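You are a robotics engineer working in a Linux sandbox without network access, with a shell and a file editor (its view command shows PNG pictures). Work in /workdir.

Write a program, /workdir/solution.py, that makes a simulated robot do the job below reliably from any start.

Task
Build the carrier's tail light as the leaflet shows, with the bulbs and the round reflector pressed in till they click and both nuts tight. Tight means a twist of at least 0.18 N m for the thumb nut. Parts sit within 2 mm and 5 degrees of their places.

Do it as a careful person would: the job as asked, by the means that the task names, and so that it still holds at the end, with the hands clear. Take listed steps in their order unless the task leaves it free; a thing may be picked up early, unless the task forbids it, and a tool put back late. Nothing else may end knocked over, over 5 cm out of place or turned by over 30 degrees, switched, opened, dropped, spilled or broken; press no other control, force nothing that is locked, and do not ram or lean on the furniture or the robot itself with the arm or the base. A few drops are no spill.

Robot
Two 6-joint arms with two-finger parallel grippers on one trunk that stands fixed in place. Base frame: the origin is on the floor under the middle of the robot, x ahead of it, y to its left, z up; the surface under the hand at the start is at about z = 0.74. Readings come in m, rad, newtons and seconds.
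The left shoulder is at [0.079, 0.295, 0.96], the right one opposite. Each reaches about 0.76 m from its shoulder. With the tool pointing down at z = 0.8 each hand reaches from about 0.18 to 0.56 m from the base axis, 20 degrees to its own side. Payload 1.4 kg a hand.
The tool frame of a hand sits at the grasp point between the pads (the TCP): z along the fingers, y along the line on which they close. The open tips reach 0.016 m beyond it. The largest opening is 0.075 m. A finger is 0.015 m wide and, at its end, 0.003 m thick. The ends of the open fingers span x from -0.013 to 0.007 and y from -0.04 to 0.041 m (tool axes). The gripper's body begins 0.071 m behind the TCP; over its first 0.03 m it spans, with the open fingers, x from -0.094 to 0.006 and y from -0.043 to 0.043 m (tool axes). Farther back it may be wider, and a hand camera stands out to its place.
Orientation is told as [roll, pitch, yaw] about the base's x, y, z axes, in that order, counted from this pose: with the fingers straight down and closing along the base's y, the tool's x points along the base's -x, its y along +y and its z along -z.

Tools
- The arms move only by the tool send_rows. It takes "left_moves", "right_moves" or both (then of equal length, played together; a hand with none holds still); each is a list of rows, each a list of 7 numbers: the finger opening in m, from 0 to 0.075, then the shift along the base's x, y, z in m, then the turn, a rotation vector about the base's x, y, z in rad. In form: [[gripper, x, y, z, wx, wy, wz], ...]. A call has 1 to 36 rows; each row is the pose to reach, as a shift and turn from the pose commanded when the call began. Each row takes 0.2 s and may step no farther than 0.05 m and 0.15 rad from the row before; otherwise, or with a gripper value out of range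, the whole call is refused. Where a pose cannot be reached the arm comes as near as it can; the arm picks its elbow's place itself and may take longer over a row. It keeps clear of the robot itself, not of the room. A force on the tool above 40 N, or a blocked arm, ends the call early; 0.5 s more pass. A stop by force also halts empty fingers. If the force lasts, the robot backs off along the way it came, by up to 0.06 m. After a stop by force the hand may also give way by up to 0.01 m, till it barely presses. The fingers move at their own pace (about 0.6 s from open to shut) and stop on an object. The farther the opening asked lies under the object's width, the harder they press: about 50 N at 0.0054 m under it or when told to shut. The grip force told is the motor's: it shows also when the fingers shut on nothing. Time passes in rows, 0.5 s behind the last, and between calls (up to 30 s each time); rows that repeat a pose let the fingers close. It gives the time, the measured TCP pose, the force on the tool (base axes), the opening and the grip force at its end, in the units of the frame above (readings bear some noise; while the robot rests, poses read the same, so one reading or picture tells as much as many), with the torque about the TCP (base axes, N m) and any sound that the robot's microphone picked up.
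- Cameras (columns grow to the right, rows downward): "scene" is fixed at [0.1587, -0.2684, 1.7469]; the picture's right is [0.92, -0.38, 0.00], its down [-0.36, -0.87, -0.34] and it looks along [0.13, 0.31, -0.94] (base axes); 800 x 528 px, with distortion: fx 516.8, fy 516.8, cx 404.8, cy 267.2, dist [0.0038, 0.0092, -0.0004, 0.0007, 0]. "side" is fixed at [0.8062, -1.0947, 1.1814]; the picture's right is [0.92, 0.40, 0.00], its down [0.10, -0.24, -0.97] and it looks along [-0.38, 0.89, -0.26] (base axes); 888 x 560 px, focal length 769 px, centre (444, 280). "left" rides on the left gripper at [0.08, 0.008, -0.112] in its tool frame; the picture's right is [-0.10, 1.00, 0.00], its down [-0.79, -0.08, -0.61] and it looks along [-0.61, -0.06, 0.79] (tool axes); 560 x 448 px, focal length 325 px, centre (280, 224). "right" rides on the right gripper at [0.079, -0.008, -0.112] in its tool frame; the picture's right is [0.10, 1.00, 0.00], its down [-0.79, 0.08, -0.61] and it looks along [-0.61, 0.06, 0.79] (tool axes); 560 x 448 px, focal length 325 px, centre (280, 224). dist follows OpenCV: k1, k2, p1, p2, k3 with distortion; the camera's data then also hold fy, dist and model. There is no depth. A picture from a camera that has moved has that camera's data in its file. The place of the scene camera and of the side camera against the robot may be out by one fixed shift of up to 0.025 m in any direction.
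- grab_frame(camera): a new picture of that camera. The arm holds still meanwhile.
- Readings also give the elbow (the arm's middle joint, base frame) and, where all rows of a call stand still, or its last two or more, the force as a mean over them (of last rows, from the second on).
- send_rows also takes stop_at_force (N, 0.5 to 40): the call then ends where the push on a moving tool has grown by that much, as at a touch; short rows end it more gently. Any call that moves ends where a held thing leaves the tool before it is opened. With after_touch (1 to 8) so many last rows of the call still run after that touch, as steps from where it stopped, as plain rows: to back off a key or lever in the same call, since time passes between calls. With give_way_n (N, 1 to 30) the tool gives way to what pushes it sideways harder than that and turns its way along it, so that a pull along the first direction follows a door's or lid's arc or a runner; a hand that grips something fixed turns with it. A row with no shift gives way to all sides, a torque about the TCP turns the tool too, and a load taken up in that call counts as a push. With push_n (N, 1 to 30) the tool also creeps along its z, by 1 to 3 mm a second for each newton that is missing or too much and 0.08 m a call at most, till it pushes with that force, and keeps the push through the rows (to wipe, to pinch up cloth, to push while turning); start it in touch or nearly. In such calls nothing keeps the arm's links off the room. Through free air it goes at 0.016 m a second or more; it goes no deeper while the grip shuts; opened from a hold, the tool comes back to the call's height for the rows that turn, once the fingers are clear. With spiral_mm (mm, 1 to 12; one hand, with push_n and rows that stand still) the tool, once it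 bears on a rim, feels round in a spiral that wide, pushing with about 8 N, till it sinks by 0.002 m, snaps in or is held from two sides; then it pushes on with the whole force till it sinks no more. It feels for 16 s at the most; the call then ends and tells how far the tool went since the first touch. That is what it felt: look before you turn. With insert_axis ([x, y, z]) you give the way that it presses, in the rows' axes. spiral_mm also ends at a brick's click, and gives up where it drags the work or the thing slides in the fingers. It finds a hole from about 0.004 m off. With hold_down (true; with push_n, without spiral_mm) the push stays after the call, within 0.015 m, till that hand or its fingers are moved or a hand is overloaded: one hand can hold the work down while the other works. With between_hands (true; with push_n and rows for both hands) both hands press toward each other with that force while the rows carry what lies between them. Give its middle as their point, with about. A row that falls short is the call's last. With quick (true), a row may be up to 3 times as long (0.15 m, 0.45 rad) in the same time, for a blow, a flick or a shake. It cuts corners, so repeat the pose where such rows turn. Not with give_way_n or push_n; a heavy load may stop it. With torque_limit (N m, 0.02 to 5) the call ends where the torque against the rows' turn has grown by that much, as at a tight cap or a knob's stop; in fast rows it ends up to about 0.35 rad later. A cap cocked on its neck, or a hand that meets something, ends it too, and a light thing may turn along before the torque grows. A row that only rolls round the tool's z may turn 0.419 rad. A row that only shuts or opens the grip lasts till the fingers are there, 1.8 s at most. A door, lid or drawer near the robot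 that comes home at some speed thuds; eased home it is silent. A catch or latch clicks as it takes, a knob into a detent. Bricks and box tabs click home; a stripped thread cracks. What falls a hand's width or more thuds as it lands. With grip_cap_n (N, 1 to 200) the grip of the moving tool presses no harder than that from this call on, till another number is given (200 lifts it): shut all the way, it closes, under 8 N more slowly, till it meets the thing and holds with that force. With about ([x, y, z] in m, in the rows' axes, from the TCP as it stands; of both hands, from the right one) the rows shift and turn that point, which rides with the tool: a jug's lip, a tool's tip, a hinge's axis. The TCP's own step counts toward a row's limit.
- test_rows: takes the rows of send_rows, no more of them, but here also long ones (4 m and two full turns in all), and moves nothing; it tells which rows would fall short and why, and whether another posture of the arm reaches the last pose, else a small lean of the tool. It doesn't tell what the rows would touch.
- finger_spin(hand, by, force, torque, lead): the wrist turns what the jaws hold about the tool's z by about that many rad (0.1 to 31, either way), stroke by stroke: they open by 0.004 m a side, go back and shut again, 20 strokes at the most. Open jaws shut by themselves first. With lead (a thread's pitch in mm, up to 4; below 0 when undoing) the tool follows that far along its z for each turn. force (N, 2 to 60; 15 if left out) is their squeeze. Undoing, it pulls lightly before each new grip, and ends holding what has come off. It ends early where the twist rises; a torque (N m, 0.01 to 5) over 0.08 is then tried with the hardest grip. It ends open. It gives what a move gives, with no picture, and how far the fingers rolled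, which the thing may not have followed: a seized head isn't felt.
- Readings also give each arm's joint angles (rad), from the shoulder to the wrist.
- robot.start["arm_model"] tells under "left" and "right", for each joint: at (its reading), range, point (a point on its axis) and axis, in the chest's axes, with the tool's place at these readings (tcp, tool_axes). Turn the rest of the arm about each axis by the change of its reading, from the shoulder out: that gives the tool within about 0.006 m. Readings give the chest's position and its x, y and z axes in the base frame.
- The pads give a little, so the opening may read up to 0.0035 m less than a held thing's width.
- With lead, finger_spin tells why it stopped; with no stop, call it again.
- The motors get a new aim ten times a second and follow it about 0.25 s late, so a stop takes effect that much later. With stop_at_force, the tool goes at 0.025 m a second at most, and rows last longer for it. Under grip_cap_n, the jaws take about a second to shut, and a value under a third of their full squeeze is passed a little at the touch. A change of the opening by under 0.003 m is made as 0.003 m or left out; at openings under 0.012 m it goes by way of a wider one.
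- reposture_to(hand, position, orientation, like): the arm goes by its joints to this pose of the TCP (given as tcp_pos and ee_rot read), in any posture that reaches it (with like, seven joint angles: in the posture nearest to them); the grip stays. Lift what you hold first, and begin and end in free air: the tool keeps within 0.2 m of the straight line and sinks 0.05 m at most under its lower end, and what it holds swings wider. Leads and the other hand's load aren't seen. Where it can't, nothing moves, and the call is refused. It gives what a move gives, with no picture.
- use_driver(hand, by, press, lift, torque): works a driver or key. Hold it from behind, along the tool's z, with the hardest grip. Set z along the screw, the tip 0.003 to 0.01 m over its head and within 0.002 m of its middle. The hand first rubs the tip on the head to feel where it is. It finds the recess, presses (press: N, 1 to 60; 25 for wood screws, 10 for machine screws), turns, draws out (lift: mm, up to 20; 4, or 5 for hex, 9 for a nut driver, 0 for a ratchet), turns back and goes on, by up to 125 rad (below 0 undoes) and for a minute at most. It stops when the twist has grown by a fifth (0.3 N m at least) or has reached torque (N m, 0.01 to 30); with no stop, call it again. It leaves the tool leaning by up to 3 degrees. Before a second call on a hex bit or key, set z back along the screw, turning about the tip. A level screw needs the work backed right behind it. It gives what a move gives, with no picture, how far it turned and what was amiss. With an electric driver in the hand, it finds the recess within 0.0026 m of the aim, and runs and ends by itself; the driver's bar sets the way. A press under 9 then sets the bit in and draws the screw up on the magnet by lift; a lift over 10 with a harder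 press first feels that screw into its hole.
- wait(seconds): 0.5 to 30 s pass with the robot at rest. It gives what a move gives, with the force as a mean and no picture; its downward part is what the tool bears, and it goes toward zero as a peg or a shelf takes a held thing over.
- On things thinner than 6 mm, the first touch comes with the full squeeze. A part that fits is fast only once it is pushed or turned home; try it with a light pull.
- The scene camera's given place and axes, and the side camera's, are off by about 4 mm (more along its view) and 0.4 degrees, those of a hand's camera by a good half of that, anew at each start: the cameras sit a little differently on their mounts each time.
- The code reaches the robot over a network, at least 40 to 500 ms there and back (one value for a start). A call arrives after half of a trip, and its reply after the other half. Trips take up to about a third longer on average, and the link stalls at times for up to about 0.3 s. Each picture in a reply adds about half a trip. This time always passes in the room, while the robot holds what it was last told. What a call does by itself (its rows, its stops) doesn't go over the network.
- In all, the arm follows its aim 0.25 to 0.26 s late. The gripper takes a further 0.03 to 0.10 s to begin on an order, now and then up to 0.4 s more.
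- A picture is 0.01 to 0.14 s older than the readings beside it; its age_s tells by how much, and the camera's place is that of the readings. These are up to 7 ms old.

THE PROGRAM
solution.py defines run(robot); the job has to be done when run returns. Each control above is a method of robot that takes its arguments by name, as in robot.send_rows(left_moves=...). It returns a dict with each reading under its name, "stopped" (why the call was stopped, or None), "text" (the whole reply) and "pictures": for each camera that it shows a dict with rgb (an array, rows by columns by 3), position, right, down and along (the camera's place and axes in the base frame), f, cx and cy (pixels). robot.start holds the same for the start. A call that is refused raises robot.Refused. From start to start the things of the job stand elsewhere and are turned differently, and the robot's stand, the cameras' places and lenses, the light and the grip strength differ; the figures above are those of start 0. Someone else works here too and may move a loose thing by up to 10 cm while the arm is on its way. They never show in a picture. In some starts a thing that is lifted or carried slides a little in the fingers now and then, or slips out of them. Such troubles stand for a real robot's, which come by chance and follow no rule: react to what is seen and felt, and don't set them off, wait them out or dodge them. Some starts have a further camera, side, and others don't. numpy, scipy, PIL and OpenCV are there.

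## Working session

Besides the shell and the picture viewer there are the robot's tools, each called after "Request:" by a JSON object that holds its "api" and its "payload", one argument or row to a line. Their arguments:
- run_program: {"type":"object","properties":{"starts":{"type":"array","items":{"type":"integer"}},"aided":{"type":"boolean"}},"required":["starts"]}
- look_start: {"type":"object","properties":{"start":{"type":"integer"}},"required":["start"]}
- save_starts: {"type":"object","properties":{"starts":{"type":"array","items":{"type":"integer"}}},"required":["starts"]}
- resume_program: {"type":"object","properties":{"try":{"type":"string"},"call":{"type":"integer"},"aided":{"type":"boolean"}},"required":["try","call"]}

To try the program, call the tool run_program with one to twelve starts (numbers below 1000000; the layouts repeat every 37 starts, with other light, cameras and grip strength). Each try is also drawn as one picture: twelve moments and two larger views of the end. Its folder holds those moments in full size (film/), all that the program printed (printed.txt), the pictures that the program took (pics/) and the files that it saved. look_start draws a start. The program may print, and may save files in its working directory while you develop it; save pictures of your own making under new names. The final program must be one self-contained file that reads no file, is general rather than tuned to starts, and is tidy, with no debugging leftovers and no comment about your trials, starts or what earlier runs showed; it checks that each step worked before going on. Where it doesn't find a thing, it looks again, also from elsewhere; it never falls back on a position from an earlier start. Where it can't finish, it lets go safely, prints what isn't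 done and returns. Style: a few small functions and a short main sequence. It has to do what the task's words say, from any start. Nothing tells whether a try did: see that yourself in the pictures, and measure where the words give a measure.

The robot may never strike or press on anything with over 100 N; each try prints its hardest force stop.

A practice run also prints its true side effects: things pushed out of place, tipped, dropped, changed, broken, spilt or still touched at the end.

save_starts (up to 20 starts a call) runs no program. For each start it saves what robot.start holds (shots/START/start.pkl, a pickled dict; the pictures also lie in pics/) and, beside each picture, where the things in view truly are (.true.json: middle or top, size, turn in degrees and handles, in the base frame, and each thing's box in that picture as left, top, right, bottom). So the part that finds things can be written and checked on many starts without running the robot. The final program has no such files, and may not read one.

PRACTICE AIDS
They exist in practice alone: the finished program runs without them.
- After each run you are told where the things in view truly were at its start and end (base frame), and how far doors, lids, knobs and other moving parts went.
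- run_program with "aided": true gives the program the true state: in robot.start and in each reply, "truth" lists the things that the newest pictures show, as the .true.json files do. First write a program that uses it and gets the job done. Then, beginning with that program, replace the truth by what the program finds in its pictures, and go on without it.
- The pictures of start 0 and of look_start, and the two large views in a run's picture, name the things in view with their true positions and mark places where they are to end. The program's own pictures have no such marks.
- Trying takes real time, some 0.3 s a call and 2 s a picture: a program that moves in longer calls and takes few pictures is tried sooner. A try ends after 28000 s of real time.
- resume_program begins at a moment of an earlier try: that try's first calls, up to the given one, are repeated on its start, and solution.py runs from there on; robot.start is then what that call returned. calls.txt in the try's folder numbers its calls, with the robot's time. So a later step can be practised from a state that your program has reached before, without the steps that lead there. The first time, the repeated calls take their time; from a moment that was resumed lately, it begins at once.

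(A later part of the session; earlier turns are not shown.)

View /workdir/tmp/mid0.png

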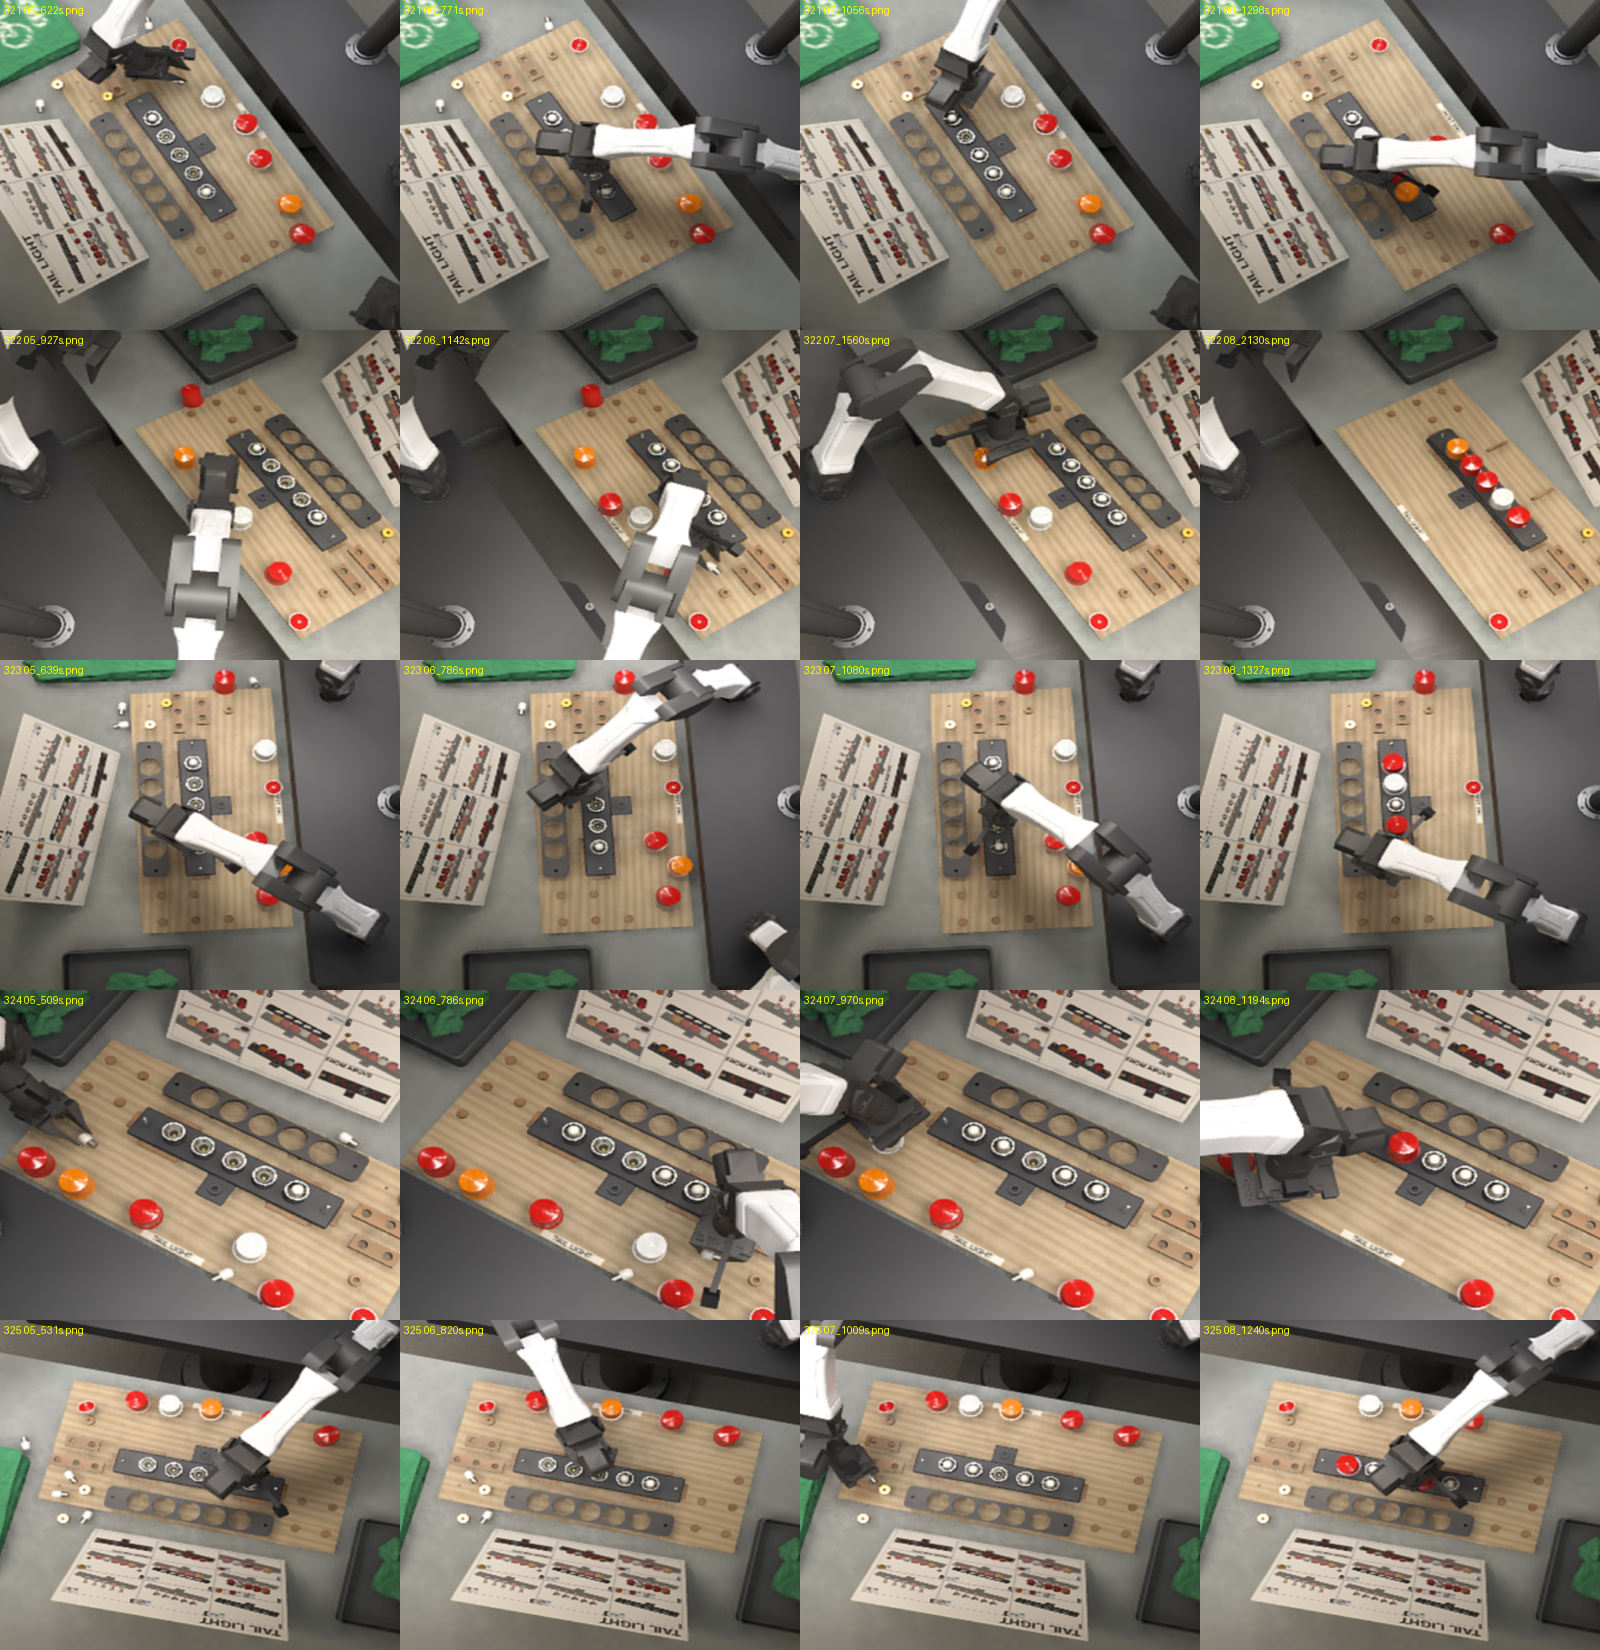

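View /workdir/tmp/mid1.png

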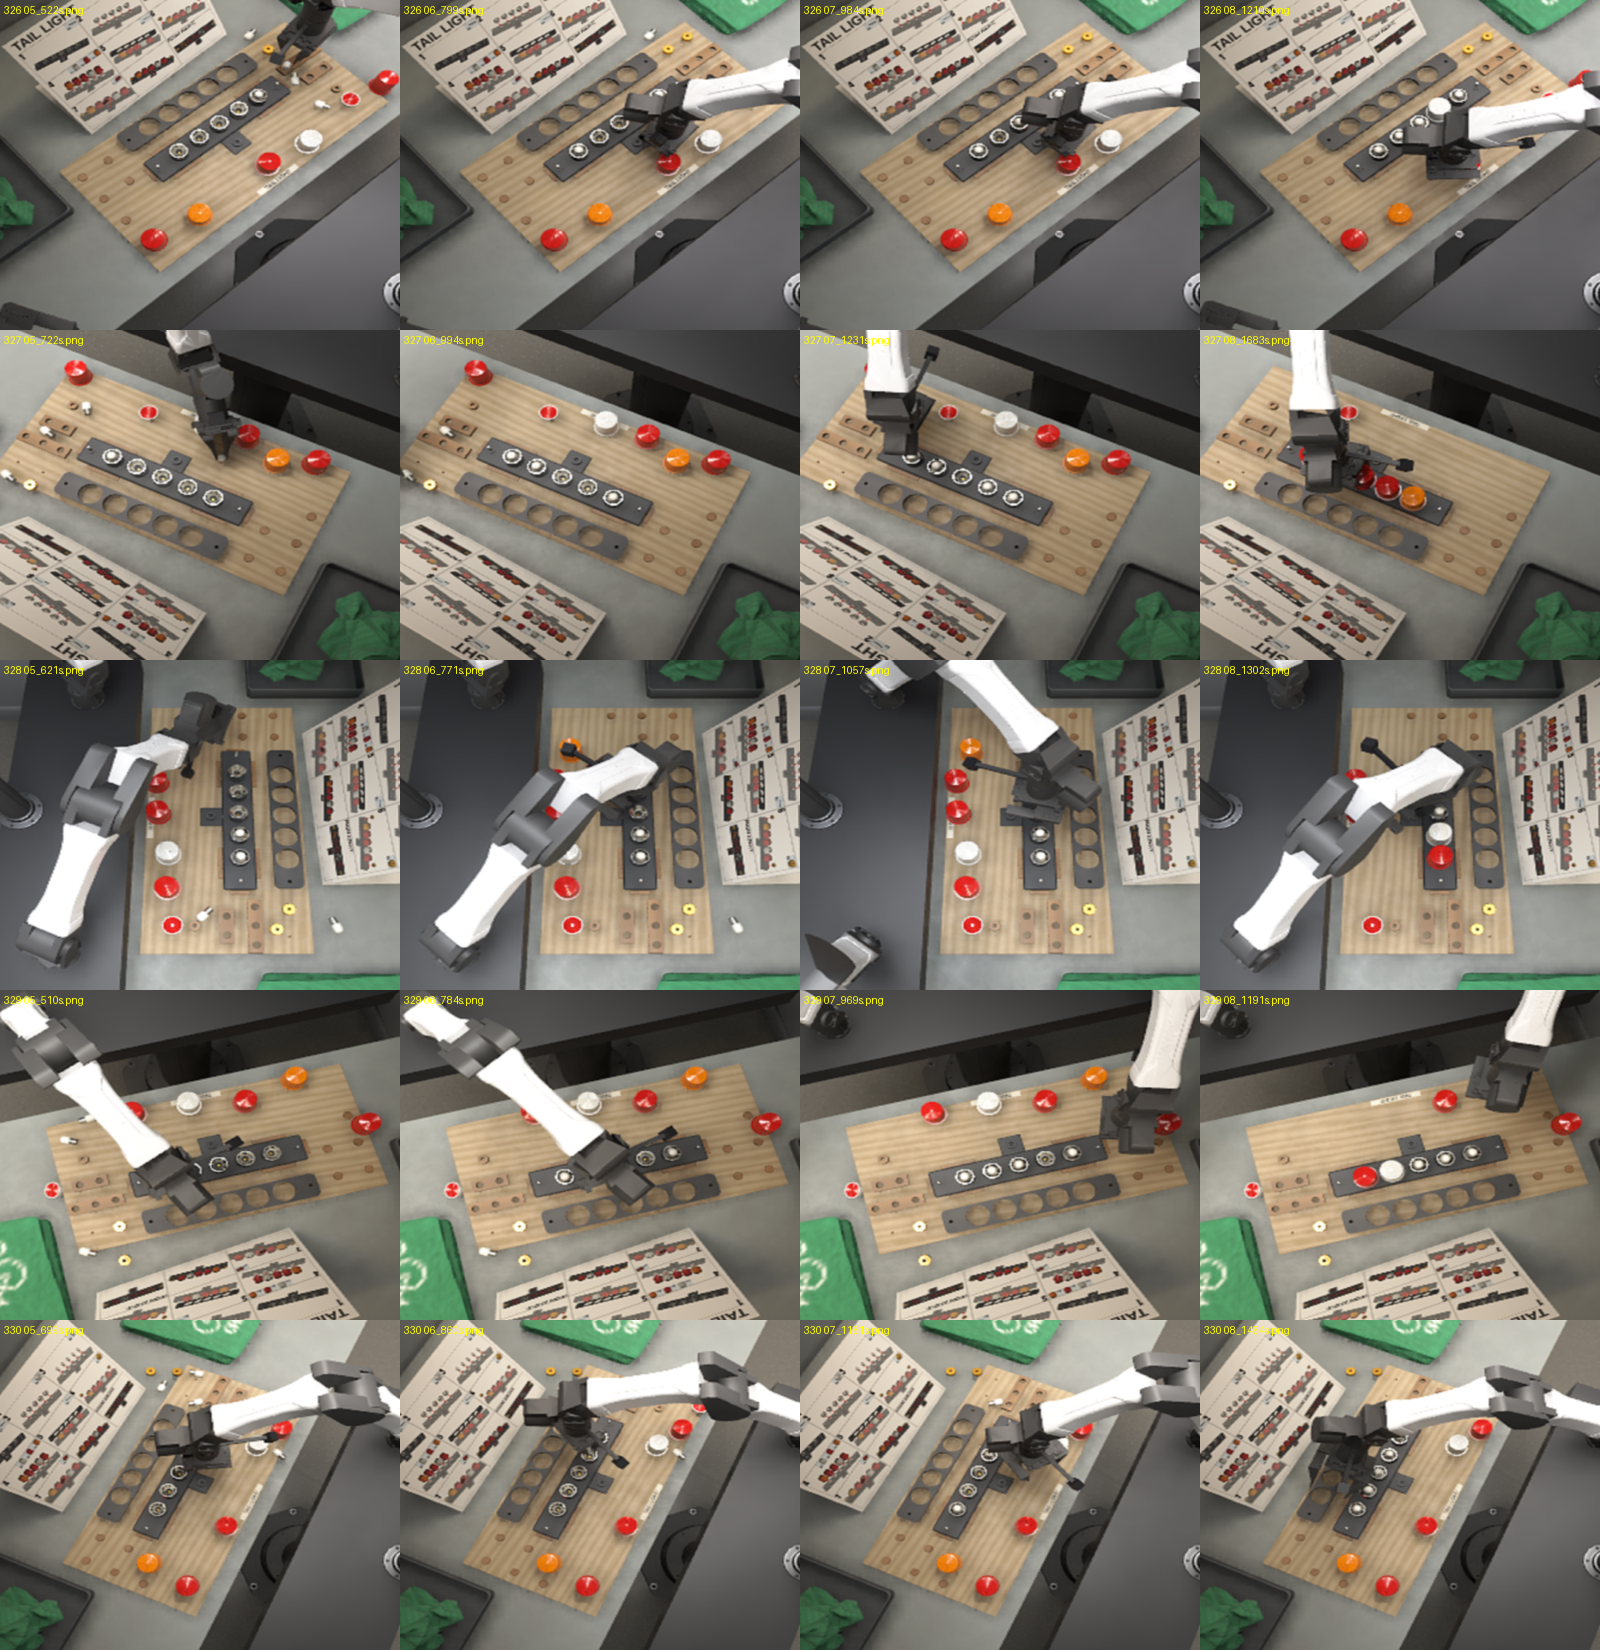

